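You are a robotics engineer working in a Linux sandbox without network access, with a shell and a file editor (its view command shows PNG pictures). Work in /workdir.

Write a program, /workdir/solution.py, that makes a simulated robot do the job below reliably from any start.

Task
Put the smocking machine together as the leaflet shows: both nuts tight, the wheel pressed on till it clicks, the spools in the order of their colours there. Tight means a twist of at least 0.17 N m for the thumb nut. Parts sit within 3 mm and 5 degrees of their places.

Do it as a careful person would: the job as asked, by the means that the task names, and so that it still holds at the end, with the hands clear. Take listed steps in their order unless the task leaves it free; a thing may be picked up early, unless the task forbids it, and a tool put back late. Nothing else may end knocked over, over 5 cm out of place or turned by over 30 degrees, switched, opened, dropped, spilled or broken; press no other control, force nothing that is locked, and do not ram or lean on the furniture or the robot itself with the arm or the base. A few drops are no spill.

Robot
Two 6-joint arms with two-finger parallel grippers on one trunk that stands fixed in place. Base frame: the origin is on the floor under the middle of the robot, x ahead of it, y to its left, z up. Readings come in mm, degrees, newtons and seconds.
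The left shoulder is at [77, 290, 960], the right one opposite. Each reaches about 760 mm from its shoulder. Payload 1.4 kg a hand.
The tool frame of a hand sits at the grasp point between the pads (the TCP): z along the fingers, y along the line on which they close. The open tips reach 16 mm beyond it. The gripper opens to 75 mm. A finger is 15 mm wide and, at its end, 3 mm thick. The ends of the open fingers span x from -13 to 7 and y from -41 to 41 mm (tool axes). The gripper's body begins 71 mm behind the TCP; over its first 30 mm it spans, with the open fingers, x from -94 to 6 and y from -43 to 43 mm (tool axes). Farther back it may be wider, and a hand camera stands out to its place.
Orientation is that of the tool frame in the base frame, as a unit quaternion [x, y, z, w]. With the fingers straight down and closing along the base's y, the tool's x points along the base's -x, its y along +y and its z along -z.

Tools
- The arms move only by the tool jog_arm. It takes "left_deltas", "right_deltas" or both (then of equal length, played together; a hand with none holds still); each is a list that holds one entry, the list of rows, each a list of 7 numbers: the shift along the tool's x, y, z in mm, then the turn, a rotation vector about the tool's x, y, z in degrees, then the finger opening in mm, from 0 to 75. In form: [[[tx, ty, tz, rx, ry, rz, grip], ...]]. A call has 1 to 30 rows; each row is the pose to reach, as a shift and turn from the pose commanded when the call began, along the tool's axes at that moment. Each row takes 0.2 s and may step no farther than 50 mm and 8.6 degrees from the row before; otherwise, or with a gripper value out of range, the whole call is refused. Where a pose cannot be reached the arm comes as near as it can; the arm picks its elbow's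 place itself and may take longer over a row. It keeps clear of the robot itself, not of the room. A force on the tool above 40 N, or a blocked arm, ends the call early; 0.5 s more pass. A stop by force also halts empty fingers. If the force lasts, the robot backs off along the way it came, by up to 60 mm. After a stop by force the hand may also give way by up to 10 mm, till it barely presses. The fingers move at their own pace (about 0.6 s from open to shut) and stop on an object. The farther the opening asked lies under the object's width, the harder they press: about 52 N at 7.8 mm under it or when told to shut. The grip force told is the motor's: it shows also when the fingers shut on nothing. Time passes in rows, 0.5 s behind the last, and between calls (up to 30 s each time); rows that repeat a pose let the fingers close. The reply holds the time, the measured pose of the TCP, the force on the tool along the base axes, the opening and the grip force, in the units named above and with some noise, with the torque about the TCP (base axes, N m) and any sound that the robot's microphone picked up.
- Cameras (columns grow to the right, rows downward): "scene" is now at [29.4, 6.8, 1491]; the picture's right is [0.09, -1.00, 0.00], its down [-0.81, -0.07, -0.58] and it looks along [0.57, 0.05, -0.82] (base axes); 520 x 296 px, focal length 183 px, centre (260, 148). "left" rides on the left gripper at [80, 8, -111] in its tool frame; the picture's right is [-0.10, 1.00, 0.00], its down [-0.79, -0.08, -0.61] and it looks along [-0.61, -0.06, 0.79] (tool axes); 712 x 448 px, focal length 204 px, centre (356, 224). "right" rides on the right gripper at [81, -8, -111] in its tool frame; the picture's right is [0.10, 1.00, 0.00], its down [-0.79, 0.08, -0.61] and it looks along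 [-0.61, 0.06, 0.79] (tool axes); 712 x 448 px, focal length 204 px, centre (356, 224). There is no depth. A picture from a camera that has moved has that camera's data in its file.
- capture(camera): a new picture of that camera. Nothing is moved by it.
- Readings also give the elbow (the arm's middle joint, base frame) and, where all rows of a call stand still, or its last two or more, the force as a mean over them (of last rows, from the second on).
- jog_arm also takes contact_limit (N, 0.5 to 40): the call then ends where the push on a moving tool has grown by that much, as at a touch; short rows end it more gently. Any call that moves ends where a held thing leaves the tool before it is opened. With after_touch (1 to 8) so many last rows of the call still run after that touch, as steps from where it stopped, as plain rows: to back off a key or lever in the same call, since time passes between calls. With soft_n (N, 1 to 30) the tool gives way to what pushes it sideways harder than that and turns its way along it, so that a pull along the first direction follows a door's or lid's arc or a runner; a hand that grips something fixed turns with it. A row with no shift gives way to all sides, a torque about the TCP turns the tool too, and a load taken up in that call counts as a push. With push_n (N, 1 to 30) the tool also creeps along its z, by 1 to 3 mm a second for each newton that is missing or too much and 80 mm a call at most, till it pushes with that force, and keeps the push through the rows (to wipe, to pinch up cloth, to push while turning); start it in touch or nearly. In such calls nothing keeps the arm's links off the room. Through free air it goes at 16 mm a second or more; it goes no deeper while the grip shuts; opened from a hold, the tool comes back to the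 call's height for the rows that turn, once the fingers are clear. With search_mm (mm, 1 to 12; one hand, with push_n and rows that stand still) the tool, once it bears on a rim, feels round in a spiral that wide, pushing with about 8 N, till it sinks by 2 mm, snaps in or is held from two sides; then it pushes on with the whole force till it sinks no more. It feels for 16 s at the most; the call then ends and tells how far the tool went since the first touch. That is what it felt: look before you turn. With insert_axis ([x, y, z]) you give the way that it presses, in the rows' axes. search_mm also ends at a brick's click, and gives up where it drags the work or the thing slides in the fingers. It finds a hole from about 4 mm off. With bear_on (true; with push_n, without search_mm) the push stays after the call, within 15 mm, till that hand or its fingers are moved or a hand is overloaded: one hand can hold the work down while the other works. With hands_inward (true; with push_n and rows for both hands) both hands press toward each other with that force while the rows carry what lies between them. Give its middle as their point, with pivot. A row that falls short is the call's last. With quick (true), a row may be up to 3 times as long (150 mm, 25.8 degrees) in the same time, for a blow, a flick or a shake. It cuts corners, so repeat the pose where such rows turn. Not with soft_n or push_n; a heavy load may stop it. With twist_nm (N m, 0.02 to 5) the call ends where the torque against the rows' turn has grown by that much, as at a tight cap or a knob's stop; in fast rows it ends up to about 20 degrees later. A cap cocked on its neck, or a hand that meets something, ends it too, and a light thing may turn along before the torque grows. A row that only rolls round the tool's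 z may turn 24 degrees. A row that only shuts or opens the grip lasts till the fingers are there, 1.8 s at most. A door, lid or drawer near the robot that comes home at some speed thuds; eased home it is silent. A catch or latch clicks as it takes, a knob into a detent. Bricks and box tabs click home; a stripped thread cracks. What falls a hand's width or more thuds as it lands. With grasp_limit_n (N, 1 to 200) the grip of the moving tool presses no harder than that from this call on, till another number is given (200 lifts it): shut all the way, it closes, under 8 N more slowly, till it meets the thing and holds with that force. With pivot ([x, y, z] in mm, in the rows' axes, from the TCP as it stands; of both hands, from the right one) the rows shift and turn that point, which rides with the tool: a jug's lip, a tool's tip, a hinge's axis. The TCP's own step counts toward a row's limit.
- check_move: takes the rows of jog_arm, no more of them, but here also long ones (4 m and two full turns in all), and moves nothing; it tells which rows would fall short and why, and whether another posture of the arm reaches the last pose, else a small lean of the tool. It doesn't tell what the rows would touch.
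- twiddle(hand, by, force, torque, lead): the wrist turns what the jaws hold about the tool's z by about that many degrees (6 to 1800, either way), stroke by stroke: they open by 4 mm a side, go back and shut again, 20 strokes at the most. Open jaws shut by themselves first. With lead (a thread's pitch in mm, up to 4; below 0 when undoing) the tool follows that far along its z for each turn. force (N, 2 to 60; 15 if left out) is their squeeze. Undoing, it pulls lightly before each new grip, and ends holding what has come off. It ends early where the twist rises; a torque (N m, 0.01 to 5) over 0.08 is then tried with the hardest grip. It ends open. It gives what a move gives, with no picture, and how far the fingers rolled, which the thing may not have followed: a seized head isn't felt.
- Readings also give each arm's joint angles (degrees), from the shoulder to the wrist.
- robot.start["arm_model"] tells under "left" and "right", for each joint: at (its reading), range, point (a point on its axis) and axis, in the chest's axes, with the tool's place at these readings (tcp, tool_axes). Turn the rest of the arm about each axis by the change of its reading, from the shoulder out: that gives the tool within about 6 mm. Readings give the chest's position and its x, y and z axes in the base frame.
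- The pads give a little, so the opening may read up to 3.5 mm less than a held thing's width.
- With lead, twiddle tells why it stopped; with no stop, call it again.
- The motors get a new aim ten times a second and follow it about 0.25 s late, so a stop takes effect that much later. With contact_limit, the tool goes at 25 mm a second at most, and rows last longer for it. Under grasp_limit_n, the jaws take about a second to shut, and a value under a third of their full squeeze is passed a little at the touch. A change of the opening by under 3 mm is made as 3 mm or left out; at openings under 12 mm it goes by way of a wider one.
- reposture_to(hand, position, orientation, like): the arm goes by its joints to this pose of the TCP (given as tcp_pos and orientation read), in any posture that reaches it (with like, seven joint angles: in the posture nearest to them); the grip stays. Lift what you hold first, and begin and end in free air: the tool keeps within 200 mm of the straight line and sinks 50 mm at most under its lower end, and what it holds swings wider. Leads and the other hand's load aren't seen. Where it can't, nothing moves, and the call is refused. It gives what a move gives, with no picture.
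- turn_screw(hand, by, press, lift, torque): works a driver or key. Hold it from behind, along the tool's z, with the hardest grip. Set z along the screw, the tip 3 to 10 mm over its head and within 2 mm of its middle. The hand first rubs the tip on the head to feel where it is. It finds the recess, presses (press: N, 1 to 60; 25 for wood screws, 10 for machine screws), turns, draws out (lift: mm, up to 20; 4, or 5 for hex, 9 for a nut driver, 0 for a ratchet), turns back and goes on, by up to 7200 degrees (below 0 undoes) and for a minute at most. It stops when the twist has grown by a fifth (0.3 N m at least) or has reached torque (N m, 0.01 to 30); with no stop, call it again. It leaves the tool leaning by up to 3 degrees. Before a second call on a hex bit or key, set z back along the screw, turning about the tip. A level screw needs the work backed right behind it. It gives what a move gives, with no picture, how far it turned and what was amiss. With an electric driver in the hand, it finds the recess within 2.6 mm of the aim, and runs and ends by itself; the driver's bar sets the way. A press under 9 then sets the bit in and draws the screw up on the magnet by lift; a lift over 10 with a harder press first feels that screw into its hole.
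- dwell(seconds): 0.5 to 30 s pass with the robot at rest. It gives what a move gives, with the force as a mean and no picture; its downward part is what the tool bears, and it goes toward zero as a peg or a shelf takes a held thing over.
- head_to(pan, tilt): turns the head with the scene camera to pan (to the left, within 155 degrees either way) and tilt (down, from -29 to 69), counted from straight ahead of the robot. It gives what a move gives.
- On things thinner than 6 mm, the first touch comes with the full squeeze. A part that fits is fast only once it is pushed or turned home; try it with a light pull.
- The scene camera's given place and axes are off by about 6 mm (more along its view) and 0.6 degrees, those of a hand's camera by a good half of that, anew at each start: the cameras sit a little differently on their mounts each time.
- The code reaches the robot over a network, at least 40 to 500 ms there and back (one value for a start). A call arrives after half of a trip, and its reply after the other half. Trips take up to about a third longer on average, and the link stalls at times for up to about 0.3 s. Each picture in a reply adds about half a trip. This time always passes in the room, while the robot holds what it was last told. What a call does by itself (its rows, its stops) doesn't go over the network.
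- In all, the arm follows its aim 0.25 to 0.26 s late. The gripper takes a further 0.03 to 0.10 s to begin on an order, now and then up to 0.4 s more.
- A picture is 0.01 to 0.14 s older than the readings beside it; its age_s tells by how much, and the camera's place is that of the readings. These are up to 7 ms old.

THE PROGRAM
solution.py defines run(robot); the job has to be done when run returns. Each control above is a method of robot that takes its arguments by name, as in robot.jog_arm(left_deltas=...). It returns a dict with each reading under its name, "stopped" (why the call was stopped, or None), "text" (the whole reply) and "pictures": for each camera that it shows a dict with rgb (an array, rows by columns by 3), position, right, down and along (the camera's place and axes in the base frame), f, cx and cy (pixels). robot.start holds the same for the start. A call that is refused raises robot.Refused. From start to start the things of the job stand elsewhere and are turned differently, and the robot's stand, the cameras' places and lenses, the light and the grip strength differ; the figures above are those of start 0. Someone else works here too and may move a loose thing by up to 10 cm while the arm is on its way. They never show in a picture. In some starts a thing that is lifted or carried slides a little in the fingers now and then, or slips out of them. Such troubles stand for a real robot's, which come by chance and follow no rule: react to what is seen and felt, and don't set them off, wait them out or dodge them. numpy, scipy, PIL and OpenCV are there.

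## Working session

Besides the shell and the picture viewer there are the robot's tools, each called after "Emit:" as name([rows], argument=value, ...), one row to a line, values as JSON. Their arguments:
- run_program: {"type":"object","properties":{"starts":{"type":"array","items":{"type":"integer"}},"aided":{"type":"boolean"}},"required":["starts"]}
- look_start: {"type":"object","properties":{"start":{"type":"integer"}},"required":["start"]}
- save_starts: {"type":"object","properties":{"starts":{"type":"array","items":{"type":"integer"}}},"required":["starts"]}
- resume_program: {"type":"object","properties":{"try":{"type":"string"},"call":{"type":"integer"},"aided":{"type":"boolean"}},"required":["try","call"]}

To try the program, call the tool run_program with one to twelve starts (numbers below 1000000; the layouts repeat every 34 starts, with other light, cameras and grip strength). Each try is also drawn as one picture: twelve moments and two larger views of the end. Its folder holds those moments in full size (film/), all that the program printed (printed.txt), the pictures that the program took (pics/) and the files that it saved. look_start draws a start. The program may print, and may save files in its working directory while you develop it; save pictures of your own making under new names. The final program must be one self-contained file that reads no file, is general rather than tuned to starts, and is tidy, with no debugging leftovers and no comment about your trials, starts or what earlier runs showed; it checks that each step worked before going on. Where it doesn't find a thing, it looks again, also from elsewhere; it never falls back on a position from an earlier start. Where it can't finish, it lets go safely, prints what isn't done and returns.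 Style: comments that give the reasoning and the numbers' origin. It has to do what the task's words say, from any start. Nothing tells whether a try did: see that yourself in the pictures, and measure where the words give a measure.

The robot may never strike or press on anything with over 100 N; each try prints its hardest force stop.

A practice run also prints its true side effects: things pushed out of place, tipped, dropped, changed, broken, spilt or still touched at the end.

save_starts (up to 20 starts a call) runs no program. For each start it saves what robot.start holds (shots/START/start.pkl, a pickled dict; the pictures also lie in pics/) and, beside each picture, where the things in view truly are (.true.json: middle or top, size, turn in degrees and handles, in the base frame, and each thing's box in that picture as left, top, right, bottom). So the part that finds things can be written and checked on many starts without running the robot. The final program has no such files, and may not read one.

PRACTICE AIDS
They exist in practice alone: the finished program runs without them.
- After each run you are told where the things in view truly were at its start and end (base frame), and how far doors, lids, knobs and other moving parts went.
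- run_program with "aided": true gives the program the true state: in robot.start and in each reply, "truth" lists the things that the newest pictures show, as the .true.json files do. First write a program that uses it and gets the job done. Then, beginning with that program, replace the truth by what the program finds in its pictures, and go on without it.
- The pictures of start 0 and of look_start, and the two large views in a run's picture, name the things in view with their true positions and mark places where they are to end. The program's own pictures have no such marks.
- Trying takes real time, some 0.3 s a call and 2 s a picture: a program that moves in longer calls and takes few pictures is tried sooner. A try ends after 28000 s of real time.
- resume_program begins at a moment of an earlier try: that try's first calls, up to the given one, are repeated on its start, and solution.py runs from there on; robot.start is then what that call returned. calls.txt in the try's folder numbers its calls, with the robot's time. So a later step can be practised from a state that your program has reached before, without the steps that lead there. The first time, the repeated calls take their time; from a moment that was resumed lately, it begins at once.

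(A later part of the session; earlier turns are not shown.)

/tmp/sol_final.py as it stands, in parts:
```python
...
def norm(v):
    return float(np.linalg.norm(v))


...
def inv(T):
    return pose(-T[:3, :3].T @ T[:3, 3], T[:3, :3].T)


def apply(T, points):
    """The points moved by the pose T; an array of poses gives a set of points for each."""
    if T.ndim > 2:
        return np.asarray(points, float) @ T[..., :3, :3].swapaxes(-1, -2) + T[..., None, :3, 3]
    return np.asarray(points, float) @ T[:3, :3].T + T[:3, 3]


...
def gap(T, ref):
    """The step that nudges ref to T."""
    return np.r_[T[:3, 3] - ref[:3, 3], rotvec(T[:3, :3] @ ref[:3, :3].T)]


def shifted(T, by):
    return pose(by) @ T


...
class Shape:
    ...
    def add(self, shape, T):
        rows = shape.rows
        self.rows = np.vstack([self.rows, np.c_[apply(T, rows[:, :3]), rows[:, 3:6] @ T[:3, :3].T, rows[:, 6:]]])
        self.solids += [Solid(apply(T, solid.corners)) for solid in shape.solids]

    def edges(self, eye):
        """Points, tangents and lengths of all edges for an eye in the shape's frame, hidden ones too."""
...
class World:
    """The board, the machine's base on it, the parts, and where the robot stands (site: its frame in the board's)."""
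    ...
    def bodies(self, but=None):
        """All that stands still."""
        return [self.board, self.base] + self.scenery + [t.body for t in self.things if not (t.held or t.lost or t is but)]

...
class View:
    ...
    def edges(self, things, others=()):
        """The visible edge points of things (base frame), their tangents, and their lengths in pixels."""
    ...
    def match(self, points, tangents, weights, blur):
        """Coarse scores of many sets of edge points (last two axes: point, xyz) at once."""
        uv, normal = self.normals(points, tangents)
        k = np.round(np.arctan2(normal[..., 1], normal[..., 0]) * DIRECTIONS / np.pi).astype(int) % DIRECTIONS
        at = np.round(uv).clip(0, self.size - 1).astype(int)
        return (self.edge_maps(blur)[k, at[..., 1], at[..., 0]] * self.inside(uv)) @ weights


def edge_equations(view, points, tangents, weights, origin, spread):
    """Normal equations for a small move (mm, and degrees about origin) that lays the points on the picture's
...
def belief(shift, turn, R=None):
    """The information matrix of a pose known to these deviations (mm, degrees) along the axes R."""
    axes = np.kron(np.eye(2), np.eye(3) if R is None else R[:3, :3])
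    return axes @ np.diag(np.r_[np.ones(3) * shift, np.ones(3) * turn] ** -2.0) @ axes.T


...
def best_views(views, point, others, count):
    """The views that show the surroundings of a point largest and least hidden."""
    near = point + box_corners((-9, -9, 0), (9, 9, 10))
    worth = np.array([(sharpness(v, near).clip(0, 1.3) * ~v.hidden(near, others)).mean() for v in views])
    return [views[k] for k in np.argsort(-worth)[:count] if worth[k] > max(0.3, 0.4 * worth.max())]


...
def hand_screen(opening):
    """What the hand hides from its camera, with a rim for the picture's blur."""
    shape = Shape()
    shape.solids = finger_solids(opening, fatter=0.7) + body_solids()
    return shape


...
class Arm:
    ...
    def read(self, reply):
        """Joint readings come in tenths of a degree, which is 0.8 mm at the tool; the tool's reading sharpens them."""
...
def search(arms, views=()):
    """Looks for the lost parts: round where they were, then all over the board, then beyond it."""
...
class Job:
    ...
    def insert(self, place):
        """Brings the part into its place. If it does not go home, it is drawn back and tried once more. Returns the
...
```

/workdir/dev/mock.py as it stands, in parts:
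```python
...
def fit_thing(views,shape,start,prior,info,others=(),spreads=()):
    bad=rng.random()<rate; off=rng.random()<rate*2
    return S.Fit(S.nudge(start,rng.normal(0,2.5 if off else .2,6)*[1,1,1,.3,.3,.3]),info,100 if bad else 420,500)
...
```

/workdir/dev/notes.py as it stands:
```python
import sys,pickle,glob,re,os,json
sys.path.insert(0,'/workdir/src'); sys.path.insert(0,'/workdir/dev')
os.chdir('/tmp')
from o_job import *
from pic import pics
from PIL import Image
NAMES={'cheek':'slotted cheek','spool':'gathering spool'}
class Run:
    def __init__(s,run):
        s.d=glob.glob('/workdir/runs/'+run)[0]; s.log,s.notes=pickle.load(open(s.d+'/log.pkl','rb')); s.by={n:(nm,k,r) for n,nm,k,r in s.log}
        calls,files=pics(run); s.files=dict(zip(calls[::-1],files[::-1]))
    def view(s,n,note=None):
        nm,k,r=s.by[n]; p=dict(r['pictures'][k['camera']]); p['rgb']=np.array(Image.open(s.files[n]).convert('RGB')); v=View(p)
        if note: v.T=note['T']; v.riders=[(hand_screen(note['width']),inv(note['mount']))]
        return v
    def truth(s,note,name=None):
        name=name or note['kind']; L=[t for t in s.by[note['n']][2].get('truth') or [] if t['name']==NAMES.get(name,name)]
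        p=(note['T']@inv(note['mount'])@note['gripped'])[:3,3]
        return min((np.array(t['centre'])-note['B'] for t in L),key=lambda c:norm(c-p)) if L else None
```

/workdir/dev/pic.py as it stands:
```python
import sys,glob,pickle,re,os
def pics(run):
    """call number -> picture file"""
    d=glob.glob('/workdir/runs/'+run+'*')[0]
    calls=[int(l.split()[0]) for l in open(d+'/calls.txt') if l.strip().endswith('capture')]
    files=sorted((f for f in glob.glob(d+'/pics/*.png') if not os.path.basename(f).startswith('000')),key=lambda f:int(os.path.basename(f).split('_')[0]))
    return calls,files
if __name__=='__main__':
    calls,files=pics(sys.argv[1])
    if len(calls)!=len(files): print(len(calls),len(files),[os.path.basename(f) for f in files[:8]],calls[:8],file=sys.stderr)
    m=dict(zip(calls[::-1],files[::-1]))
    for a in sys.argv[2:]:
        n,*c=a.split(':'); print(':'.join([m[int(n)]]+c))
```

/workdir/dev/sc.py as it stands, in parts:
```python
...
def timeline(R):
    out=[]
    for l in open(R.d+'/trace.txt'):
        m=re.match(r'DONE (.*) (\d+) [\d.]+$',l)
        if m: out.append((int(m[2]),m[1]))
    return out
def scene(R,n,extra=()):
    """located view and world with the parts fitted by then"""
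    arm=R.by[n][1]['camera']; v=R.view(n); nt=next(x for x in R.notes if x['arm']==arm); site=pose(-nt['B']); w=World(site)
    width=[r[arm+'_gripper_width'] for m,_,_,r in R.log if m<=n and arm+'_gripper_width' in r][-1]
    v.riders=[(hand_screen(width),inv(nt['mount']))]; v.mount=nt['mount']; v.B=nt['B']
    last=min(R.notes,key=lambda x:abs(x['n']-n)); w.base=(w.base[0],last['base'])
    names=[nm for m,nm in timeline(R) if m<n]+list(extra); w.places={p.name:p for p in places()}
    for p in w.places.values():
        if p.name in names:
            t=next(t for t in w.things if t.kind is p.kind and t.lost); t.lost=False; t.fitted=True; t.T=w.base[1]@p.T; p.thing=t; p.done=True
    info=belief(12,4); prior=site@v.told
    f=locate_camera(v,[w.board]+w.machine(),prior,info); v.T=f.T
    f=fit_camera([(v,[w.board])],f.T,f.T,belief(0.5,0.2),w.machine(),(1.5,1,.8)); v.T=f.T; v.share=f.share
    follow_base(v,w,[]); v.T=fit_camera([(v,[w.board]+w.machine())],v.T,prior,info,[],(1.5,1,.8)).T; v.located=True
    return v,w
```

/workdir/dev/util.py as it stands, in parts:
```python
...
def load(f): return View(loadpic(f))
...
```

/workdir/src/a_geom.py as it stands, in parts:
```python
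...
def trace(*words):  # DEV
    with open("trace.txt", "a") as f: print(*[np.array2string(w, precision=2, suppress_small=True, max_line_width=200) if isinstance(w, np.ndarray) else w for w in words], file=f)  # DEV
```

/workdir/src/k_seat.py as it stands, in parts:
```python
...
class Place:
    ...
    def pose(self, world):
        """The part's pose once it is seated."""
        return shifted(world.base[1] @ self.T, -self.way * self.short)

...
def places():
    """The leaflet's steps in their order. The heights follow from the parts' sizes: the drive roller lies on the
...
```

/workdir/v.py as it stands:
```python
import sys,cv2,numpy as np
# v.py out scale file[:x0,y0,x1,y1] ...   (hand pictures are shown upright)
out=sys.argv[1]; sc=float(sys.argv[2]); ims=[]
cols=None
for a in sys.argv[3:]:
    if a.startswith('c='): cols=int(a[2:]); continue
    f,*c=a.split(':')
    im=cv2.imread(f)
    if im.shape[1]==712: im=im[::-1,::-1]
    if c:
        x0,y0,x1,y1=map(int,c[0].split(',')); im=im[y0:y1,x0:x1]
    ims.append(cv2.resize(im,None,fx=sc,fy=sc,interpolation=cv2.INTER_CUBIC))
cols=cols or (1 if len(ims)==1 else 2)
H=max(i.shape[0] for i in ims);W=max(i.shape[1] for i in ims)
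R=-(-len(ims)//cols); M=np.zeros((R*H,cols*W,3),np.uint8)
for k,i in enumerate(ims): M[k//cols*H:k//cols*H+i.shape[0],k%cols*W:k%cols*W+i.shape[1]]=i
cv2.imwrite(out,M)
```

View /tmp/a.png

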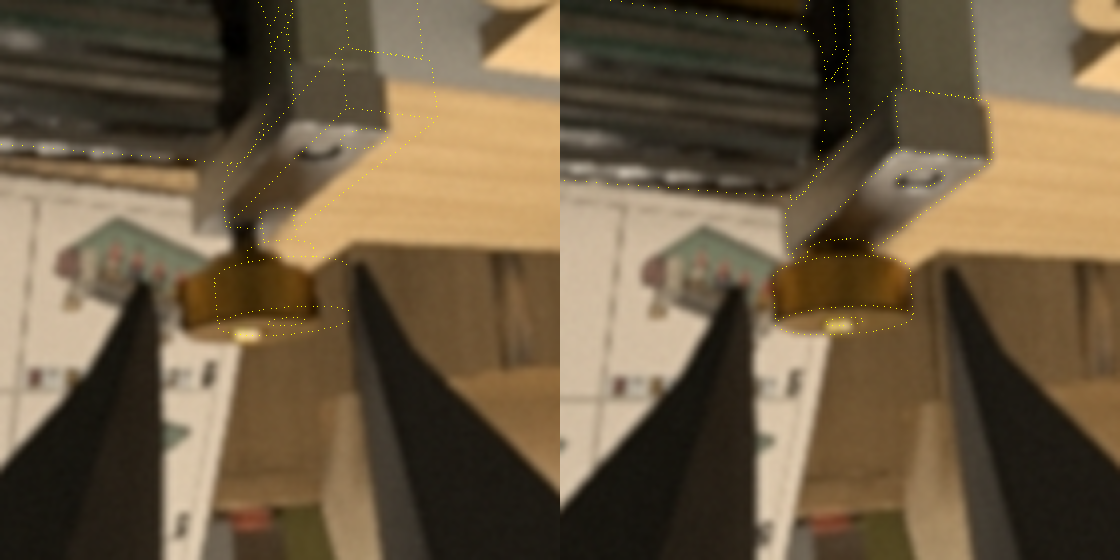

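```bash
cd /workdir; grep -h "sits top roller\|sits drive roller\|sits hand wheel\|TRIM\|retake\|roller off\|sight top roller\|sight hand wheel\|JUDGE.*roller\|JUDGE.*wheel\|DONE.*roller\|DONE hand" runs/034_start248/trace.txt | cut -c1-150 | head -120
```

```text
  roller off 0.6 0.0
sits drive roller 0.65 530 [ 0.32 -1.64  0.86 -0.61 -0.01  0.06] [0.63 0.57 0.65] [ 25.     0.67 787.  ]
DONE drive roller 140 347.0
sight top roller 0.50 286 [-0.29 -0.06 -0.12 -0.2   0.   -0.28] #201 T(-0.5 0.2 0.7)
sight top roller 0.49 285 [-0.07 -0.08 -0.23 -0.43  0.01  0.01] #203 T(-0.5 0.2 0.9)
sight top roller 0.44 272 [-0.53 -0.51 -0.18 -0.65  0.    0.04] #207 T(0.1 0.7 1.1)
sits drive roller 0.65 796 [ 0.61 -0.46 -0.22  0.4   0.11 -0.02] [0.64 0.63 0.65] [ 25.14  -0.24 786.99]
sits drive roller 0.65 796 [ 0.61 -0.46 -0.22  0.4   0.11 -0.02] [0.64 0.63 0.65] [ 25.14  -0.24 786.99]
sight top roller 0.62 375 [-0.38 -0.01 -0.2  -0.56  0.    0.01] #226 T(-0.6 0.2 0.7)
sight top roller 0.62 371 [ 0.01 -0.18 -0.29 -0.24  0.   -0.08] #228 T(-0.6 0.4 1.0)
sight top roller 0.62 401 [ 0.12 -0.3  -0.34 -0.17  0.   -0.13] #230 T(-0.7 0.7 1.4)
  roller off -0.4 0.0
sits top roller 0.62 596 [ 0.38 -0.02 -2.31  1.18 -0.05  0.01] [0.62 0.6  0.61] [ 24.93   0.66 812.99]
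DONE top roller 248 582.6
sits top roller 0.58 768 [-2.19 -0.54 -1.24  0.54  0.01 -1.35] [0.58 0.55 0.56] [ 25.2   -0.67 812.98]
sits top roller 0.65 737 [-0.9  -0.55 -4.22  1.6  -0.    1.43] [0.65 0.64 0.63] [ 25.21  -0.85 813.01]
sight hand wheel 0.78 112 [-0.02 -0.15  0.02 -0.24  0.   -0.26] #566 T(-0.4 -0.0 0.1)
sight hand wheel 0.80 119 [ 0.05 -0.1   0.02 -0.19  0.    0.08] #568 T(-0.4 0.1 0.1)
sight hand wheel 0.84 151 [ 0.11 -0.03  0.05  0.09 -0.    0.01] #571 T(-0.5 0.1 0.0)
  roller off 3.8 0.0
  roller off 2.6 1.3
  roller off 2.2 2.3
  roller off 1.5 3.0
  roller off 0.7 3.7
sits top roller 0.63 745 [-1.11 -1.55 -3.72  0.88  0.01  0.62] [0.63 0.6  0.55] [ 25.13  -1.07 813.  ]
sits hand wheel 0.65 384 [-0.84  0.2   0.19 -0.09 -0.    0.62] [0.65 0.65 0.64] [  24.65 -110.77  787.  ]
DONE hand wheel 620 1671.3
sits top roller 0.59 765 [-1.61 -2.01 -1.55 -1.33  0.    0.33] [0.59 0.59 0.59] [ 24.54  -0.85 812.97]
TRIM top roller [ 0.   -2.01  0.    0.    0.    0.  ] 764
===== retake top roller [ 24.54  -2.86 812.97] right 0.0 call 764
sight top roller 0.62 276 [ 1.19  0.19 -1.45  0.84 -7.69 -0.05] #767 T(-0.6 -1.6 1.5)
sight top roller 0.48 227 [-1.25 -0.59  0.45 -0.82  1.    0.61] #769 T(0.7 -1.0 1.0)
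sight top roller 0.57 284 [ 0.35 -0.16  0.55 -0.25 -3.39 -0.47] #771 T(0.1 0.0 0.5)
  roller off -2.6 0.0
  roller off -1.6 -0.9
  roller off 0.4 -1.6
sits top roller 0.65 734 [-0.05  1.61 -5.01  0.95 -0.02  1.03] [0.63 0.65 0.63] [ 24.45  -0.71 812.97]
TRIM top roller [0.   1.61 0.   0.   0.   0.  ] 791
===== retake top roller [ 24.45   0.91 812.97] right 0.0 call 791
sight top roller 0.73 310 [ 0.48  1.   -5.1   2.52 -3.11  0.32] #794 T(-1.0 -2.7 5.1)
sits top roller 0.62 693 [-1.56 -3.52 -2.01  4.59 -0.03  2.64] [0.6  0.59 0.62] [ 24.5   -0.7  812.96]
TRIM top roller [ 0.   -3.52  0.    0.    0.    0.  ] 804
===== retake top roller [ 24.5   -4.22 812.96] right 0.0 call 804
sight top roller 0.69 289 [ 0.63  1.11 -2.8   3.49 -5.41 -0.03] #807 T(-1.0 1.8 2.8)
sight top roller 0.60 241 [-0.19 -0.14 -1.24  1.14  0.6  -0.85] #809 T(-1.1 2.7 4.1)
sight top roller 0.63 252 [-0.84  0.17 -2.37  1.12 -0.11  0.1 ] #811 T(-0.3 2.5 6.5)
  roller off -1.7 0.0
  roller off -1.7 -0.7
  roller off 0.8 -1.4
sits top roller 0.56 736 [-1.36  2.51 -2.47 -0.93 -0.01  0.19] [0.56 0.55 0.56] [ 24.57  -0.57 812.95]
sits hand wheel 0.64 381 [-0.18  0.11  0.22  0.47 -0.    0.55] [0.64 0.64 0.61] [  23.95 -110.27  786.95]
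sits drive roller 0.74 356 [-0.78 -4.34  3.83  2.33 -0.01  1.31] [0.66 0.67 0.74] [ 24.57  -0.57 786.95]
sits drive roller 0.78 580 [-0.76 -3.96  4.27 -0.72  0.01 -0.1 ] [0.76 0.73 0.78] [ 24.57  -0.57 786.95]
sits top roller 0.76 1267 [ 0.84  2.97 -0.73 -0.14 12.06  0.08] [0.76 0.75 0.7 ] [ 24.57  -0.57 812.95]
sits top roller 0.68 862 [ 0.37  2.93 -1.02  0.11 13.09  0.19] [0.68 0.68 0.64] [ 24.55  -0.44 812.96]
sits hand wheel 0.70 593 [ 0.4  -1.47 -0.14 -3.3   0.02 -0.91] [0.7  0.49 0.7 ] [  23.83 -110.14  786.96]
sits top roller 0.75 1377 [ 1.06  3.14 -1.64  0.58 11.95  0.43] [0.75 0.75 0.74] [ 24.55  -0.44 812.96]
sits hand wheel 0.70 593 [ 0.4  -1.47 -0.14 -3.3   0.02 -0.91] [0.7  0.49 0.7 ] [  23.83 -110.14  786.96]
```

```bash
cd /workdir; cat > dev/s6.py <<'E'
from sc import *
def looks(R):
    """trace lines with the call number of the last look before each"""
    caps=[n for n,nm,k,r in R.log if nm=='capture' and k['camera']!='scene']; i=0; out=[]; recent=[]
    for l in open(R.d+'/trace.txt'):
        if l.startswith('mount'): i+=3
        elif l.startswith('look'):
            if i<len(caps): recent.append(caps[i])
            i+=1
        else: out.append((l.rstrip(),list(recent[-4:])))
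    return out
def truth_y(R,ns,name):
    for n in ns[::-1]:
        L=R.by[n][2].get('truth') or []; b=[t for t in L if t['name'].endswith('base')]; r=[t for t in L if t['name']==name]
        if b and r:
            a=np.radians(b[0]['yaw']+90); d=np.array(r[0]['centre'])-b[0]['centre']; return -np.sin(a)*d[0]+np.cos(a)*d[1]
if __name__=='__main__':
  part=int(sys.argv[1]); out=[]
  for d in sorted(glob.glob('/workdir/runs/034_*')+glob.glob('/workdir/runs/033_start2[12]*'))[part::2]:
    R=Run(os.path.basename(d)); L=looks(R); k=0; seen=set()
    for i,(l,ns) in enumerate(L):
        single=l.startswith('sight top roller') and any(x.startswith('===== retake top') for x,_ in L[max(i-8,0):i])
        surv=l.startswith('sits top roller') and [R.by[n][1]['camera'] for n in ns]==['left','left','right','right'] and ns[-1]-ns[0]<14
        ns=ns[-1:] if single else ns
        if (single or surv and (k<2 or '248' in d or '238' in d)) and tuple(ns) not in seen:
            seen.add(tuple(ns)); k+=surv
            S=[scene(R,n) for n in ns]
            out.append(dict(run=os.path.basename(d),ns=ns,line=l,T=[v.T for v,w in S],share=[v.share for v,w in S],base=S[-1][1].base[1],y=truth_y(R,ns,'top roller'),yw=truth_y(R,ns,'hand wheel')))
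    print(d,len(out),flush=True)
  pickle.dump(out,open('/tmp/rollset%d.pkl'%part,'wb'))
E
export OMP_NUM_THREADS=1; cd dev; (python s6.py 0 | tail -1) & (python s6.py 1 | tail -1); wait
```

```text
/workdir/runs/034_start268 31
/workdir/runs/034_start264 39
```

```bash
cd /workdir; cat > dev/s7.py <<'E'
from sc import *
D=sum((pickle.load(open('/tmp/rollset%d.pkl'%k,'rb')) for k in (0,1)),[]); Rs={}
def build(e):
    R=Rs.setdefault(e['run'],None) or Run(e['run']); Rs[e['run']]=R; V=[]
    for n,T,sh in zip(e['ns'],e['T'],e['share']):
        arm=R.by[n][1]['camera']; v=R.view(n); nt=next(x for x in R.notes if x['arm']==arm); v.T=T
        width=[r[arm+'_gripper_width'] for m,_,_,r in R.log if m<=n and arm+'_gripper_width' in r][-1]
        v.riders=[(hand_screen(width),inv(nt['mount']))]
        if sh>0.68: V.append(v)
    w=World(pose(-nt['B'])); w.base=(w.base[0],e['base'])
    names=[nm for m,nm in timeline(R) if m<=n+1]; P={p.name:p for p in places()}
    for p in P.values():
        if p.name in names:
            t=next(t for t in w.things if t.kind is p.kind and t.lost); t.lost=False; t.fitted=True; t.T=w.base[1]@p.T; p.thing=t
    return V,w,P
def scan(V,w,t,ys=np.arange(-5,5.1,.5),spread=0.7):
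    """found - visible/3 of edges that tell y"""
    out=[]; others=w.bodies(but=t)
    for y in ys:
        T=shifted(t.T,Y*y); f=vis=0
        for v in V:
            p,tg,wt=v.edges([(t.kind.shape,T)],others); k=np.abs(tg[:,1])<0.5
            f+=edge_equations(v,p[k],tg[k],wt[k],T[:3,3],spread)[2]; vis+=wt[k].sum()
        out.append((f,vis))
    return np.array(out)
if __name__=='__main__':
  rows=[]; ys=np.arange(-5,5.1,.5)
  for e in D:
    V,w,P=build(e); t=P['top roller'].thing
    if not V or e['y'] is None or t is None: continue
    V3=best_views(V,t.T[:3,3],[],3); others=w.bodies(but=t)
    st=[t.T,shifted(t.T,3.5*Y),shifted(t.T,-3.5*Y)]
    a=max((fit_thing(V3,t.kind.shape,T,T,belief((1.5,1.5,1),2),others) for T in st),key=lambda f:f.share)
    b=max((fit_thing(V3,t.kind.shape,T,T,belief((.1,1.5,.1),.05),others) for T in st),key=lambda f:f.share)
    s=scan(V,w,t); c=ys[(s[:,0]-s[:,1]/3).argmax()]; d=ys[(s[:,0]/s[:,1].clip(1)).argmax()]
    r=[gap(a.T,t.T)[1],gap(b.T,t.T)[1],c,d]
    print(e['run'][9:],e['ns'][-1],len(V),'true %.1f'%e['y'],np.round(r,1),'%.2f'%b.share,(s[:,0]/s[:,1].clip(1)*100)[::2].astype(int),int(s[:,1].mean())); rows.append([len(V)]+list(np.array(r)-e['y']))
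  r=np.array(rows)
  for k in (r[:,0]>1,r[:,0]==1): print(k.sum(),r[k,1:].mean(0),r[k,1:].std(0),np.abs(r[k,1:]).max(0))
E
export OMP_NUM_THREADS=1; cd dev; time python s7.py | cut -c1-130
```

```text
225 309 4 true 0.0 [-0.2 -0.3  0.   0. ] 0.73 [29 31 36 34 48 59 41 39 37 27 31] 241
225 335 4 true 0.0 [-0.5 -0.3  0.   0. ] 0.71 [30 32 37 31 49 61 46 39 35 29 34] 240
263 345 4 true 0.0 [-0. -0.  0.  0.] 0.66 [27 35 38 32 48 61 45 37 39 35 31] 213
263 368 4 true 0.0 [-0.1  0.1  0.   0. ] 0.67 [26 30 37 30 45 61 48 36 39 32 31] 220
216 422 4 true 0.0 [-0.1 -0.2  0.   0. ] 0.70 [36 36 39 35 50 68 44 41 40 31 32] 237
5 [-0.19355242 -0.15611521  0.          0.        ] [0.17194678 0.16557369 0.         0.        ] [0.52716944 0.33048719 0.       /workdir/dev/s7.py:39: RuntimeWarning: Mean of empty slice.
  for k in (r[:,0]>1,r[:,0]==1): print(k.sum(),r[k,1:].mean(0),r[k,1:].std(0),np.abs(r[k,1:]).max(0))
numpy/_core/_methods.py:136: RuntimeWarning: invalid value encountered in divide
  ret = um.true_divide(
numpy/_core/_methods.py:222: RuntimeWarning: Degrees of freedom <= 0 for slice
  ret = _var(a, axis=axis, dtype=dtype, out=out, ddof=ddof,
numpy/_core/_methods.py:180: RuntimeWarning: invalid value encountered in divide
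  arrmean = um.true_divide(arrmean, div, out=arrmean,
numpy/_core/_methods.py:211: RuntimeWarning: invalid value encountered in divide
  ret = um.true_divide(
Traceback (most recent call last):
  File "/workdir/dev/s7.py", line 39, in <module>
    for k in (r[:,0]>1,r[:,0]==1): print(k.sum(),r[k,1:].mean(0),r[k,1:].std(0),np.abs(r[k,1:]).max(0))
                                                                                ~~~~~~~~~~~~~~~~~~~^^^
ValueError: zero-size array to reduction operation maximum which has no identity

real	0m16.554s
user	0m15.573s
sys	0m0.555s
```

```bash
cd /workdir; python - <<'E'
s=open('dev/s7.py').read()
s=s.replace("""    if not V or e['y'] is None or t is None: continue
""","""    R=Rs[e['run']]; B=R.notes[0]['B']; L=[x for n in e['ns'][::-1] for x in R.by[n][2].get('truth') or [] if x['name']=='top roller']
    if not V or not L or t is None: print('skip',e['run'],len(V),len(L),t is None,np.round(e['share'],2)); continue
    e['y']=apply(inv(e['base']),np.array(L[0]['centre'])-B)[1]
""")
open('dev/s7.py','w').write(s)
E
export OMP_NUM_THREADS=1; cd dev; time python s7.py 2>&1| cut -c1-130
```

```text
214 266 4 true -0.8 [-0.4 -0.4 -0.5 -0.5] 0.62 [28 33 40 35 54 55 45 37 31 34 33] 287
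214 288 4 true -0.8 [-0.5 -0.4 -0.5 -0.5] 0.58 [28 31 37 35 50 56 44 36 30 35 34] 287
214 290 1 true -1.3 [-0.3 -0.6 -0.5 -0.5] 0.72 [25 39 29 45 50 46 27 36 31 33 32] 144
214 292 1 true -1.3 [-0.5 -0.6 -0.5 -0.5] 0.72 [24 35 33 40 54 43 22 36 28 25 25] 154
217 283 4 true -0.1 [-0.3 -0.2  0.   0. ] 0.71 [33 36 34 34 45 62 45 40 35 30 29] 273
217 437 4 true 0.0 [-0.2 -0.   0.   0. ] 0.75 [31 36 38 38 43 68 48 46 43 30 28] 235
221 380 4 true -1.2 [-0.2 -0.6 -0.5 -0.5] 0.65 [33 32 35 45 61 52 36 37 33 28 20] 260
221 392 4 true -0.7 [ 0.  -0.4 -0.5 -0.5] 0.63 [27 33 34 41 57 56 36 38 36 31 20] 259
221 524 1 true -2.0 [-2.1 -2.5  1.5  1.5] 0.74 [21 21 39 44 23 43 40 30 12 13 37] 126
221 527 1 true -2.0 [-2.1 -2.6  1.5  1.5] 0.71 [14 18 30 38 17 39 31 18  9 10 41] 131
221 612 1 true -1.0 [2.1 2.3 2.5 2.5] 0.71 [19 16 23 28 19 36 39 45 37 21 19] 131
221 614 1 true -1.5 [5.  5.1 1.  5. ] 0.73 [28 15 20 26 16 42 45 33 33 25 55] 127
221 616 1 true -1.5 [4.3 4.3 3.  4.5] 0.65 [21 23 22 30 20 34 38 25 42 25 24] 146
225 309 4 true -0.3 [-0.2 -0.3  0.   0. ] 0.73 [29 31 36 34 48 59 41 39 37 27 31] 241
225 335 4 true -0.3 [-0.5 -0.3  0.   0. ] 0.71 [30 32 37 31 49 61 46 39 35 29 34] 240
225 819 1 true -2.2 [-3.  -2.4 -2.  -2. ] 0.72 [41 36 34 49 29 22 21 16 22 25 14] 133
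225 821 1 true -2.2 [-3.  -2.4 -2.5 -2.5] 0.78 [24 21 21 35 29 20 23 17 20 23 17] 144
246 408 4 true -0.4 [ 0.2 -0.   0.   0. ] 0.70 [33 37 44 43 48 69 42 34 36 32 32] 229
246 426 4 true -0.4 [ 0.3 -0.   0.   0. ] 0.68 [31 38 44 42 45 68 41 36 37 29 30] 230
253 530 4 true -1.1 [-1.1 -1.2 -1.  -1. ] 0.77 [30 44 40 44 66 40 36 36 29 21 26] 226
253 692 4 true -0.6 [-0.4 -0.3 -0.5 -0.5] 0.76 [27 39 44 36 52 60 39 37 37 22 23] 228
257 278 4 true -0.2 [0.2 0.2 0.  0. ] 0.83 [34 36 44 51 58 71 54 47 43 36 40] 197
257 401 4 true 0.3 [0.1 0.3 0.  0. ] 0.83 [34 39 46 46 53 72 58 48 42 40 43] 190
257 748 1 true -1.4 [-1.  -0.9 -1.  -1. ] 0.84 [27 38 48 54 68 42 24 26 25 27 30] 107
257 750 1 true -1.4 [-1. -1. -1. -1.] 0.85 [27 44 47 52 72 41 24 26 29 30 30] 113
263 345 4 true -0.1 [-0. -0.  0.  0.] 0.66 [27 35 38 32 48 61 45 37 39 35 31] 213
263 368 4 true -0.1 [-0.1  0.1  0.   0. ] 0.67 [26 30 37 30 45 61 48 36 39 32 31] 220
268 695 3 true -0.1 [-0.3 -0.3 -0.5  0. ] 0.63 [21 26 29 32 48 58 40 26 28 25 22] 184
268 754 4 true -0.4 [ 0.2 -0.   0.   0. ] 0.64 [25 27 32 32 45 61 45 30 31 28 29] 259
skip 034_start268 0 1 False [0.46]
skip 034_start268 0 1 False [0.47]
216 422 4 true -0.2 [-0.1 -0.2  0.   0. ] 0.70 [36 36 39 35 50 68 44 41 40 31 32] 237
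216 452 4 true -0.2 [-0.1 -0.2  0.   0. ] 0.68 [32 40 41 36 49 67 47 40 39 34 30] 237
216 578 1 true -2.8 [-1.6 -1.7 -1.5 -2. ] 0.77 [44 43 38 46 42 24 29 30 30 33 31] 123
216 580 1 true -2.8 [-2.6 -1.8 -1.5 -5. ] 0.77 [49 43 41 43 33 25 24 21 28 33 24] 124
219 468 4 true -0.1 [-0.8 -0.8 -1.  -1. ] 0.84 [35 49 43 45 70 52 44 43 39 29 33] 222
219 497 4 true -0.2 [-0.9 -0.9 -1.  -0.5] 0.83 [36 43 43 43 67 53 45 43 37 30 33] 219
222 463 4 true 0.9 [0.6 0.5 0.5 0.5] 0.68 [30 35 31 34 32 55 57 42 39 37 36] 243
222 594 4 true 0.7 [0.9 0.8 1.  1. ] 0.70 [33 30 32 31 33 45 68 43 42 36 36] 244
238 557 4 true -0.2 [ 0.1 -0.   0.   0. ] 0.71 [29 32 32 37 48 61 40 30 24 25 29] 261
238 697 4 true 0.5 [0.2 0.2 0.  0. ] 0.66 [30 32 38 36 45 66 45 31 26 21 26] 259
238 753 4 true -0.2 [-0.6 -0.8 -1.  -1. ] 0.68 [30 36 39 46 59 47 31 27 24 25 24] 259
238 790 4 true 0.8 [0.8 0.7 0.5 0.5] 0.70 [31 33 33 36 37 53 55 33 27 26 27] 259
238 800 4 true 0.8 [0.7 0.7 0.5 0.5] 0.70 [32 35 32 37 37 52 56 33 31 27 27] 261
238 853 4 true 0.6 [0.9 0.6 0.5 0.5] 0.66 [34 33 30 37 40 53 55 32 30 29 29] 258
238 985 4 true 0.3 [0.7 0.6 0.5 0.5] 0.69 [32 35 34 37 38 51 52 33 29 25 28] 260
244 423 3 true 0.9 [0.5 0.5 0.5 0.5] 0.71 [33 37 46 41 40 54 65 47 44 25 26] 186
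244 568 4 true 0.2 [0.2 0.2 0.  0. ] 0.77 [38 47 41 46 47 71 53 51 40 36 30] 232
248 426 4 true -0.9 [-0.6 -0.5 -0.5 -0.5] 0.51 [29 39 37 34 51 57 39 41 28 28 27] 267
248 563 4 true -1.2 [-0.5 -0.8 -0.5 -0.5] 0.49 [28 37 36 36 56 47 43 33 28 30 26] 258
248 620 4 true -2.4 [-1.8 -2.1 -2.  -2. ] 0.49 [33 35 37 53 46 36 36 25 27 22 20] 261
248 764 4 true -2.6 [-2.7 -2.4 -2.  -2.5] 0.47 [31 32 41 55 36 38 28 28 26 23 25] 265
248 767 1 true -3.3 [ 5.1 -2.5 -2.5 -2.5] 0.51 [21 24 45 38 19  9 20 23 18 14 15] 109
248 769 1 true -2.6 [-2.5 -2.7 -2.5 -2.5] 0.49 [25 27 43 31 20 14 22 26 23 18 19] 126
248 771 1 true -3.0 [-4.4 -4.  -2.  -2. ] 0.50 [25 33 19 36 15 15 14 16 18 19 17] 146
248 791 4 true 0.4 [1.4 0.4 0.5 0.5] 0.49 [28 33 32 32 32 53 48 40 33 21 20] 261
248 794 1 true -0.2 [ 3.7  0.3 -1.  -1. ] 0.55 [11 12 15 46 47 46 33 28 21 14 25] 112
248 804 4 true 0.8 [1.1 0.7 0.5 0.5] 0.49 [29 35 31 29 27 47 57 40 38 28 22] 261
248 807 1 true 0.1 [-2.3  0.2 -1.  -1. ] 0.55 [13 18 34 40 44 44 26 22 15 24 13] 108
248 809 1 true 0.8 [-0.8 -0.5  0.5  0.5] 0.52 [17 21 24 32 28 32 41 30 23 16 23] 122
248 811 1 true 0.8 [ 0.8 -4.1 -4.  -4. ] 0.58 [21 38 30 29 24 25 31 17 23 21 23] 141
248 831 4 true 2.5 [2.5 2.9 3.  3. ] 0.51 [33 36 29 24 28 24 34 42 58 42 40] 261
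255 530 4 true 0.5 [0.8 0.9 0.5 0.5] 0.65 [28 28 34 36 38 47 64 37 42 37 27] 257
255 662 4 true 0.6 [0.4 0.6 0.5 0.5] 0.67 [29 28 32 34 39 56 57 39 36 33 26] 258
261 572 4 true -0.7 [-0.8 -0.8 -1.  -1. ] 0.62 [27 32 35 42 57 43 36 35 33 25 26] 233
261 717 4 true -1.3 [-1.2 -1.3 -1.  -1. ] 0.58 [27 27 33 50 57 35 34 31 31 21 22] 230
skip 034_start261 0 1 False [0.61]
skip 034_start261 0 1 False [0.36]
264 423 4 true 0.2 [0.7 0.7 0.5 0.5] 0.43 [22 27 29 30 33 45 49 28 26 24 12] 242
264 532 4 true 0.6 [0.5 0.5 0.5 0.5] 0.44 [23 26 27 30 35 48 45 32 30 23 13] 253
46 [0.12103147 0.05796464 0.04440618 0.05527574] [0.38529438 0.29999049 0.37203988 0.34052381] [1.061112   0.69381236 0.86062131 0
20 [1.23954708 0.63785549 0.86226264 0.93726264] [2.79274941 2.35935796 1.99169844 2.55204015] [8.44324149 6.60761148 4.79656343 6
real	0m55.608s
user	0m55.082s
sys	0m0.342s
```

```bash
cd /workdir; cat > dev/s8.py <<'E'
import glob,re,numpy as np,collections
A=collections.defaultdict(list)
for d in sorted(glob.glob('/workdir/runs/03[234]_*/trace.txt')):
    for l in open(d):
        m=re.match(r'(sight|sits|hanging|holder) ([a-z ]+) ([\d.]+) (\d+)',l)
        if m and int(m[4])>(50 if m[1]=='sits' else 0):
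            t=re.search(r'T\((\S+) (\S+) (\S+)\)',l)
            if m[1]=='sight' and (not t or np.linalg.norm([float(x) for x in t.groups()])>2.5): continue
            A[m[1],m[2]].append(float(m[3]))
        m=re.match(r'found ([a-z ]+) .* (\d+) ([\d.]+) (-?[\d.]+)$',l)
        if m: A['found',m[1]].append(float(m[3]))
for k in sorted(A): print(k,len(A[k]),np.percentile(A[k],[0,1,5,25,50,90]).round(2))
E
python dev/s8.py; grep "bearing block" runs/034_start242/trace.txt | grep -v "=====" | cut -c1-120 | head -50
```

```text
('found', 'bearing block') 70 [0.5  0.51 0.53 0.59 0.64 0.7 ]
('found', 'spool') 170 [0.5  0.51 0.57 0.71 0.76 0.83]
('found', 'thumb nut') 77 [0.55 0.58 0.61 0.68 0.72 0.79]
('found', 'top roller') 1 [0.53 0.53 0.53 0.53 0.53 0.53]
('found', 'top strap') 75 [0.54 0.58 0.71 0.77 0.81 0.87]
('hanging', 'bearing block') 1 [0.37 0.37 0.37 0.37 0.37 0.37]
('hanging', 'thumb nut') 4 [0.33 0.33 0.35 0.45 0.55 0.63]
('holder', 'cheek') 48 [0.62 0.63 0.64 0.7  0.73 0.78]
('holder', 'drive roller') 26 [0.5  0.5  0.5  0.63 0.68 0.76]
('holder', 'hand wheel') 31 [0.65 0.67 0.72 0.75 0.76 0.81]
('holder', 'top roller') 27 [0.48 0.49 0.54 0.63 0.7  0.81]
('sight', 'bearing block') 265 [0.33 0.41 0.46 0.55 0.61 0.72]
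('sight', 'cheek') 173 [0.54 0.55 0.61 0.69 0.72 0.8 ]
('sight', 'drive roller') 90 [0.41 0.47 0.56 0.64 0.68 0.74]
('sight', 'hand wheel') 91 [0.63 0.66 0.71 0.82 0.85 0.88]
('sight', 'spool') 322 [0.4  0.51 0.59 0.68 0.72 0.8 ]
('sight', 'thumb nut') 139 [0.02 0.02 0.61 0.69 0.73 0.8 ]
('sight', 'top roller') 100 [0.44 0.48 0.57 0.61 0.66 0.78]
('sight', 'top strap') 201 [0.14 0.16 0.38 0.74 0.81 0.9 ]
('sits', 'bearing block') 225 [0.37 0.46 0.52 0.62 0.67 0.76]
('sits', 'cheek') 259 [0.57 0.63 0.66 0.72 0.75 0.82]
('sits', 'drive roller') 167 [0.46 0.54 0.56 0.61 0.68 0.77]
('sits', 'hand wheel') 118 [0.61 0.62 0.64 0.69 0.73 0.79]
('sits', 'spool') 218 [0.59 0.67 0.74 0.81 0.85 0.89]
('sits', 'thumb nut') 130 [0.2  0.28 0.65 0.74 0.77 0.8 ]
('sits', 'top roller') 294 [0.44 0.45 0.56 0.65 0.7  0.81]
('sits', 'top strap') 198 [0.4  0.4  0.46 0.74 0.79 0.9 ]
found bearing block [-153.18  390.18  756.25] [0. 0. 1.] False 65 0.60 0.28
found bearing block [-145.17  347.06  756.08] [0.   0.01 1.  ] False 52 0.52 0.50
sight bearing block 0.55 155 [-0.08  0.02  0.   -0.17 -0.04 -0.33] #241 T(0.3 -0.1 -0.1)
sight bearing block 0.49 138 [ 0.07  0.05  0.01 -0.13 -0.04 -0.02] #243 T(0.2 -0.1 -0.1)
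sight bearing block 0.52 139 [-0.04  0.21  0.04 -0.05  0.01 -0.51] #245 T(0.2 -0.3 -0.1)
sits bearing block 0.84 183 [-0.72  0.42 -0.    0.29  0.05 -0.35] [0.84 0.76 0.7 ] [ 25.67 -84.93 799.98]
DONE right bearing block 267 611.4
sight bearing block 0.52 157 [ 0.06 -0.26 -0.    0.    0.15 -0.06] #270 T(0.1 0.1 -0.2)
  weak bearing block [-153.12  389.92  756.25] 0.49 312
sight bearing block 0.46 136 [ 0.14 -0.13  0.   -0.02  0.15  0.15] #272 T(-0.0 0.2 -0.3)
sight bearing block 0.35 107 [ 0.   -0.01 -0.02  0.01  0.12 -0.47] #277 T(-0.0 0.2 -0.2)
TROUBLE left bearing block the bearing block is not where it was 277 630.4
sits bearing block 0.56 334 [-0.19  0.76 -0.18  2.54  0.46  0.71] [0.56 0.56 0.44] [ 25.2  -85.61 799.98]
hanging bearing block 0.37 333 [  2.44  -2.02   3.54 -15.42  10.5   -2.57]
TROUBLE left bearing block the part for the left bearing block is missing 349 866.4
sits bearing block 0.56 330 [-0.77  0.5  -0.25  2.13 -0.13  0.71] [0.56 0.57 0.48] [ 25.55 -85.24 799.98]
found bearing block [-153.29  391.12  756.12] [0.01 0.01 1.  ] False 89 0.68 0.42
sight bearing block 0.54 159 [ 0.33 -0.91  0.03  0.21  0.21  1.25] #368 T(-0.0 -0.2 -0.1)
sight bearing block 0.54 167 [0.02 0.05 0.02 0.19 0.1  0.47] #370 T(-0.1 -0.3 -0.2)
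sight bearing block 0.56 186 [-0.05  0.03  0.03  0.22  0.14  0.53] #372 T(-0.0 -0.3 -0.2)
sight bearing block 0.52 165 [-0.77  0.68 -0.03  0.11  0.03 -3.03] #384 T(0.1 -0.8 -0.1)
sight bearing block 0.49 129 [ 0.7  -0.92 -0.01 -0.04  0.05  3.07] #388 T(-0.6 0.2 -0.1)
sight bearing block 0.53 156 [ 0.04 -0.05  0.   -0.17  0.01 -0.13] #390 T(-0.6 0.2 -0.1)
sight bearing block 0.43 128 [ 0.09  0.07  0.02 -0.21  0.04 -0.24] #393 T(-0.7 0.1 -0.1)
TROUBLE left bearing block the bearing block is not where it was 393 995.5
sits bearing block 0.56 330 [-0.6   0.48 -0.13  1.48  0.42  0.91] [0.56 0.56 0.43] [ 25.55 -85.24 799.98]
found bearing block [-159.85   30.77  756.07] [-0.01 -0.01  1.  ] False 77 0.61 0.56
sight bearing block 0.57 152 [ 0.33  0.06  0.01 -0.03  0.01 -0.46] #411 T(-0.5 0.2 -0.1)
sight bearing block 0.50 147 [ 0.09 -0.04  0.01 -0.11  0.03  0.22] #413 T(-0.6 0.2 -0.1)
sight bearing block 0.41 117 [ 0.02 -0.01  0.02 -0.1   0.07 -0.25] #415 T(-0.6 0.2 -0.1)
TROUBLE left bearing block the bearing block is not where it was 415 1070.9
sits bearing block 0.56 336 [-0.58  0.54 -0.09  2.   -0.2   0.59] [0.56 0.57 0.45] [ 25.55 -85.24 799.98]
found bearing block [-159.85   30.78  756.06] [-0.01 -0.01  1.  ] False 79 0.62 0.56
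sight bearing block 0.54 168 [-0.01  0.2  -0.    0.06  0.02  0.05] #434 T(-0.1 0.0 -0.1)
sight bearing block 0.52 163 [-0.06 -0.07 -0.   -0.02  0.03  0.5 ] #436 T(-0.1 0.1 -0.1)
sight bearing block 0.57 193 [ 0.07  0.04 -0.01  0.09  0.05 -0.48] #439 T(-0.2 0.0 -0.0)
sight bearing block 0.50 147 [ 1.06  0.42  0.   -0.08 -0.01  0.37] #448 T(0.0 -0.6 -0.1)
sight bearing block 0.46 143 [ 0.19 -0.75 -0.03  0.05 -0.01  0.03] #452 T(-0.1 0.2 -0.1)
  weak bearing block [-158.86   28.85  756.07] 0.45 316
sight bearing block 0.52 152 [-0.32  0.09  0.    0.03 -0.07  0.14] #454 T(0.2 0.1 -0.1)
sight bearing block 0.33 100 [ 0.23  0.47 -0.03 -0.07 -0.14 -0.05] #457 T(-0.1 -0.4 -0.0)
TROUBLE left bearing block the bearing block is not where it was 457 1180.3
sits bearing block 0.56 339 [ 0.    0.71 -0.43  2.35 -0.02  0.78] [0.56 0.56 0.51] [ 25.05 -85.33 799.97]
found bearing block [-159.19   29.67  756.02] [-0.  0.  1.] False 78 0.61 0.57
sight bearing block 0.52 138 [ 0.11  0.07 -0.01  0.09  0.01  0.48] #477 T(0.1 -0.7 -0.0)
sight bearing block 0.41 123 [ 0.15 -0.95  0.    0.04  0.01 -0.83] #479 T(-0.1 0.2 -0.0)
TROUBLE left bearing block the bearing block is not where it was 479 1250.2
```

```bash
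cd /workdir; sed -n '/DONE right top strap/,$p' runs/034_start263/trace.txt | grep -v "^look\|  base\|  miss\|^sits\|JUDGE" | cut -c1-170 | head -80; sed -n 1,30p src/c_shape.py | head -5; grep -n "class Shape" -A14 src/c_shape.py
```

```text
DONE right top strap 321 723.0
===== top strap [ 99.68 331.16 753.45] left 17.8 to [-150.    -10.    753.45] call 321
sight top strap 0.70 142 [-0.01  0.04 -0.02 -0.08 -0.11  0.69] #324 T(0.3 -0.2 -0.4)
sight top strap 0.66 126 [ 0.27 -0.35  0.03  0.08 -0.3  -0.49] #326 T(0.1 0.1 -0.5)
sight top strap 0.71 128 [ 0.26  0.08  0.02 -0.03 -0.06  0.39] #333 T(-0.2 0.1 -0.5)
  width 0.0 49.7 [-2.97 -0.69  1.93]
TROUBLE left top strap the fingers did not get hold of the top strap 335 757.1
found top strap [111.8  342.   753.33] [ 0.   -0.01  1.  ] False 92 0.76 0.27
===== top strap [111.8  342.   753.33] left 17.8 to [-150.    -10.    753.45] call 348
sight top strap 0.84 183 [-0.05  0.03  0.   -0.08 -0.13 -0.27] #350 T(0.3 -0.0 -0.3)
sight top strap 0.80 174 [ 0.49  0.02  0.09 -0.1  -0.55 -0.03] #352 T(-0.2 -0.0 -0.4)
sight top strap 0.79 171 [-0.2   0.01 -0.   -0.17 -0.15 -0.26] #356 T(-0.0 -0.1 -0.4)
  width 13.8 49.7 [-5.96 -0.82  1.63]
TROUBLE left top strap the fingers did not get hold of the top strap 358 817.9
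found top strap [133.94 343.49 752.14] [-0.31  0.    0.95] True 47 0.60 0.45
===== top strap [133.94 343.49 752.14] left 36.3 to [ 25.08  85.11 824.23] call 371
sight top strap 0.77 110 [-1.19 -0.08  0.76  2.59  0.78 -0.37] #373 T(0.3 -0.4 0.1)
sight top strap 0.84 107 [-0.04 -0.2  -0.14 -0.9   0.07  0.28] #377 T(0.3 -0.2 0.2)
sight top strap 0.93 114 [-0.53 -0.01 -0.02 -0.45  0.57 -0.11] #380 T(0.8 -0.2 0.3)
  width 13.8 14.5 [ 0.74 -0.47  1.62]
  hold 0.88 83 [ 0.5 -0.   2.3  0.  -0.6 -0. ] 13.8 [12.4  0.9 -3.6] #383 T(2.5 -0.3 -0.4)
  hold 0.88 61 [ 0.1 -0.   1.9  0.  -0.1  0. ] 13.8 [ 5.8 -2.9 -3. ] #385 T(1.9 -0.6 0.1)
AGAIN left top strap the top strap has slid too far in the fingers 385
  hold 0.89 50 [ 0.  -0.   1.7  0.   0.2  0. ] 13.8 [ 0.2 -0.6  2.9] #388 T(2.0 0.1 0.2)
AGAIN left top strap the top strap has slid too far in the fingers 388
TROUBLE left top strap the top strap has slid too far in the fingers 388 908.0
TROUBLE left top strap there is no way to put the top strap aside 390 911.5
TROUBLE left top strap there is no way to put the top strap aside 392 925.4
TROUBLE left top strap there is no way to put the top strap aside 394 938.9
END clock 987 calls 402 real 2159 cpu 384
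from a_geom import *
# ----------------------------------------------------------------------------
# Shapes: the edges that a camera can see, and convex solids that hide them
# ----------------------------------------------------------------------------

48:class Shape:
49-    """A thing's edges as rows of: point, tangent, length, and a radius where the row is the axis of a round
50-    side, whose outline depends on the eye."""
51-
52-    def __init__(self, pitch=1.0):
53-        self.pitch = pitch
54-        self.rows = np.zeros((0, 8))
55-        self.solids = []
56-
57-    def line(self, a, b, radius=0.0):
58-        a, b = np.asarray(a, float), np.asarray(b, float)
59-        count = max(2, int(round(norm(b - a) / self.pitch)))
60-        t = (np.arange(count)[:, None] + 0.5) / count
61-        rest = np.tile(np.r_[unit(b - a), norm(b - a) / count, radius], (count, 1))
62-        self.rows = np.vstack([self.rows, np.hstack([a + t * (b - a), rest])])
```

```bash
cd /workdir; python dev/pic.py 034_start263 324 326 333 350 356; python - <<'E'
import sys; sys.path.insert(0,'/workdir/dev')
from notes import *
R=Run('034_start263')
for n in range(322,360):
    nm,k,r=R.by[n]
    t=[(t['centre'],t['yaw'],t['tilt']) for t in r.get('truth') or [] if t['name']=='top strap' and t['centre'][2]<800]
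    print(n,nm,np.round(r.get('left_tcp_pos',[0]),0),r.get('left_gripper_width'),r.get('left_force'),t)
    if n in (333,356): print(Rotation.from_quat(r['left_orientation']).as_matrix().round(2) if 'left_orientation' in r else '', r.get('left_joint angles'))
E
```

```text
/workdir/runs/034_start263/pics/363_left.png
/workdir/runs/034_start263/pics/365_left.png
/workdir/runs/034_start263/pics/373_left.png
/workdir/runs/034_start263/pics/391_left.png
/workdir/runs/034_start263/pics/397_left.png
322 jog_arm [331. 398. 952.] 19.8 [0.7, 0.5, 0.1] [([660.0, 331.0, 753.0], -2.0, 0)]
323 jog_arm [655. 325. 782.] 69.4 [-3.5, 0.4, 3.2] [([660.0, 331.0, 753.0], -2.0, 0)]
324 capture [0] None None [([660.0, 331.0, 753.0], -2.0, 0)]
325 jog_arm [655. 324. 773.] 69.4 [-7.9, 1.7, 2.2] [([660.0, 331.0, 753.0], -2.0, 0)]
326 capture [0] None None [([660.0, 331.0, 753.0], -2.0, 0)]
327 jog_arm [656. 325. 766.] 69.4 [-2.3, 0.3, 2.1] [([660.0, 331.0, 753.0], -2.0, 0)]
328 jog_arm [656. 325. 765.] 69.4 [-8.2, 0.9, 2.0] [([660.0, 331.0, 753.0], -2.0, 0)]
329 jog_arm [656. 325. 765.] 69.4 [-6.3, 0.5, 1.8] [([660.0, 331.0, 753.0], -2.0, 0)]
330 jog_arm [654. 326. 763.] 69.4 [-1.9, 0.4, -0.9] [([660.0, 331.0, 753.0], -2.0, 0)]
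331 jog_arm [654. 326. 764.] 69.4 [9.6, -0.9, -3.6] [([660.0, 331.0, 753.0], -2.0, 0)]
332 jog_arm [656. 325. 766.] 69.4 [4.1, 0.6, -2.4] [([660.0, 331.0, 753.0], -2.0, 0)]
333 capture [0] None None [([660.0, 331.0, 753.0], -2.0, 0)]
 None
334 jog_arm [659. 324. 771.] 0.0 [-7.4, -0.3, 2.8] [([672.0, 342.0, 753.0], -25.0, 0)]
335 jog_arm [656. 325. 769.] 70.1 [-5.3, -0.5, 1.0] [([672.0, 342.0, 753.0], -25.0, 0)]
336 jog_arm [657. 325. 867.] 70.1 [1.4, 0.3, -3.9] [([672.0, 342.0, 753.0], -25.0, 0)]
337 jog_arm [503.  94. 870.] 74.9 [7.2, -3.4, -0.3] [([672.0, 342.0, 753.0], -25.0, 0)]
338 capture [0] None None [([672.0, 342.0, 753.0], -25.0, 0)]
339 jog_arm [452.  55. 869.] 74.9 [5.5, -3.9, -1.7] [([672.0, 342.0, 753.0], -25.0, 0)]
340 capture [0] None None [([672.0, 342.0, 753.0], -25.0, 0)]
341 jog_arm [328. 403. 949.] 74.9 [5.7, 2.5, 1.1] [([672.0, 342.0, 753.0], -25.0, 0)]
342 jog_arm [328. 402. 949.] 74.9 [0.6, 0.4, -1.3] [([672.0, 342.0, 753.0], -25.0, 0)]
343 capture [0] None None [([672.0, 342.0, 753.0], -25.0, 0)]
344 jog_arm [328. 402. 949.] 74.9 [1.5, 0.4, -2.2] [([672.0, 342.0, 753.0], -25.0, 0)]
345 capture [0] None None [([672.0, 342.0, 753.0], -25.0, 0)]
346 jog_arm [328. 402. 950.] 74.9 [0.4, -0.8, -1.4] [([672.0, 342.0, 753.0], -25.0, 0)]
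347 jog_arm [544. 325. 868.] 74.9 [3.6, 0.4, 1.6] [([672.0, 342.0, 753.0], -25.0, 0)]
348 capture [0] None None [([672.0, 342.0, 753.0], -25.0, 0)]
349 jog_arm [664. 340. 778.] 70.1 [0.1, 0.4, 3.2] [([672.0, 342.0, 753.0], -25.0, 0)]
350 capture [0] None None [([672.0, 342.0, 753.0], -25.0, 0)]
351 jog_arm [663. 341. 770.] 70.1 [1.6, -0.6, 2.1] [([672.0, 342.0, 753.0], -25.0, 0)]
352 capture [0] None None [([672.0, 342.0, 753.0], -25.0, 0)]
353 jog_arm [664. 341. 763.] 70.1 [-2.8, -1.1, 2.8] [([672.0, 342.0, 753.0], -25.0, 0)]
354 jog_arm [663. 339. 762.] 70.1 [-0.6, 1.0, 1.7] [([672.0, 342.0, 753.0], -25.0, 0)]
355 jog_arm [666. 341. 765.] 70.1 [3.3, 0.2, 2.1] [([672.0, 342.0, 753.0], -25.0, 0)]
356 capture [0] None None [([672.0, 342.0, 753.0], -25.0, 0)]
 None
357 jog_arm [666. 341. 765.] 13.8 [-11.9, -1.7, 2.2] [([692.0, 343.0, 754.0], -87.0, 1)]
358 jog_arm [665. 341. 764.] 69.4 [-2.9, -1.2, 1.4] [([693.0, 343.0, 753.0], -87.0, 19)]
359 jog_arm [668. 342. 867.] 69.4 [-1.6, -0.3, -3.1] [([693.0, 343.0, 753.0], -87.0, 19)]
```

```bash
cd /workdir; python v.py /tmp/a.png 1 runs/034_start263/pics/363_left.png runs/034_start263/pics/373_left.png runs/034_start263/pics/397_left.png c=2
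```

```text
(no output)
```

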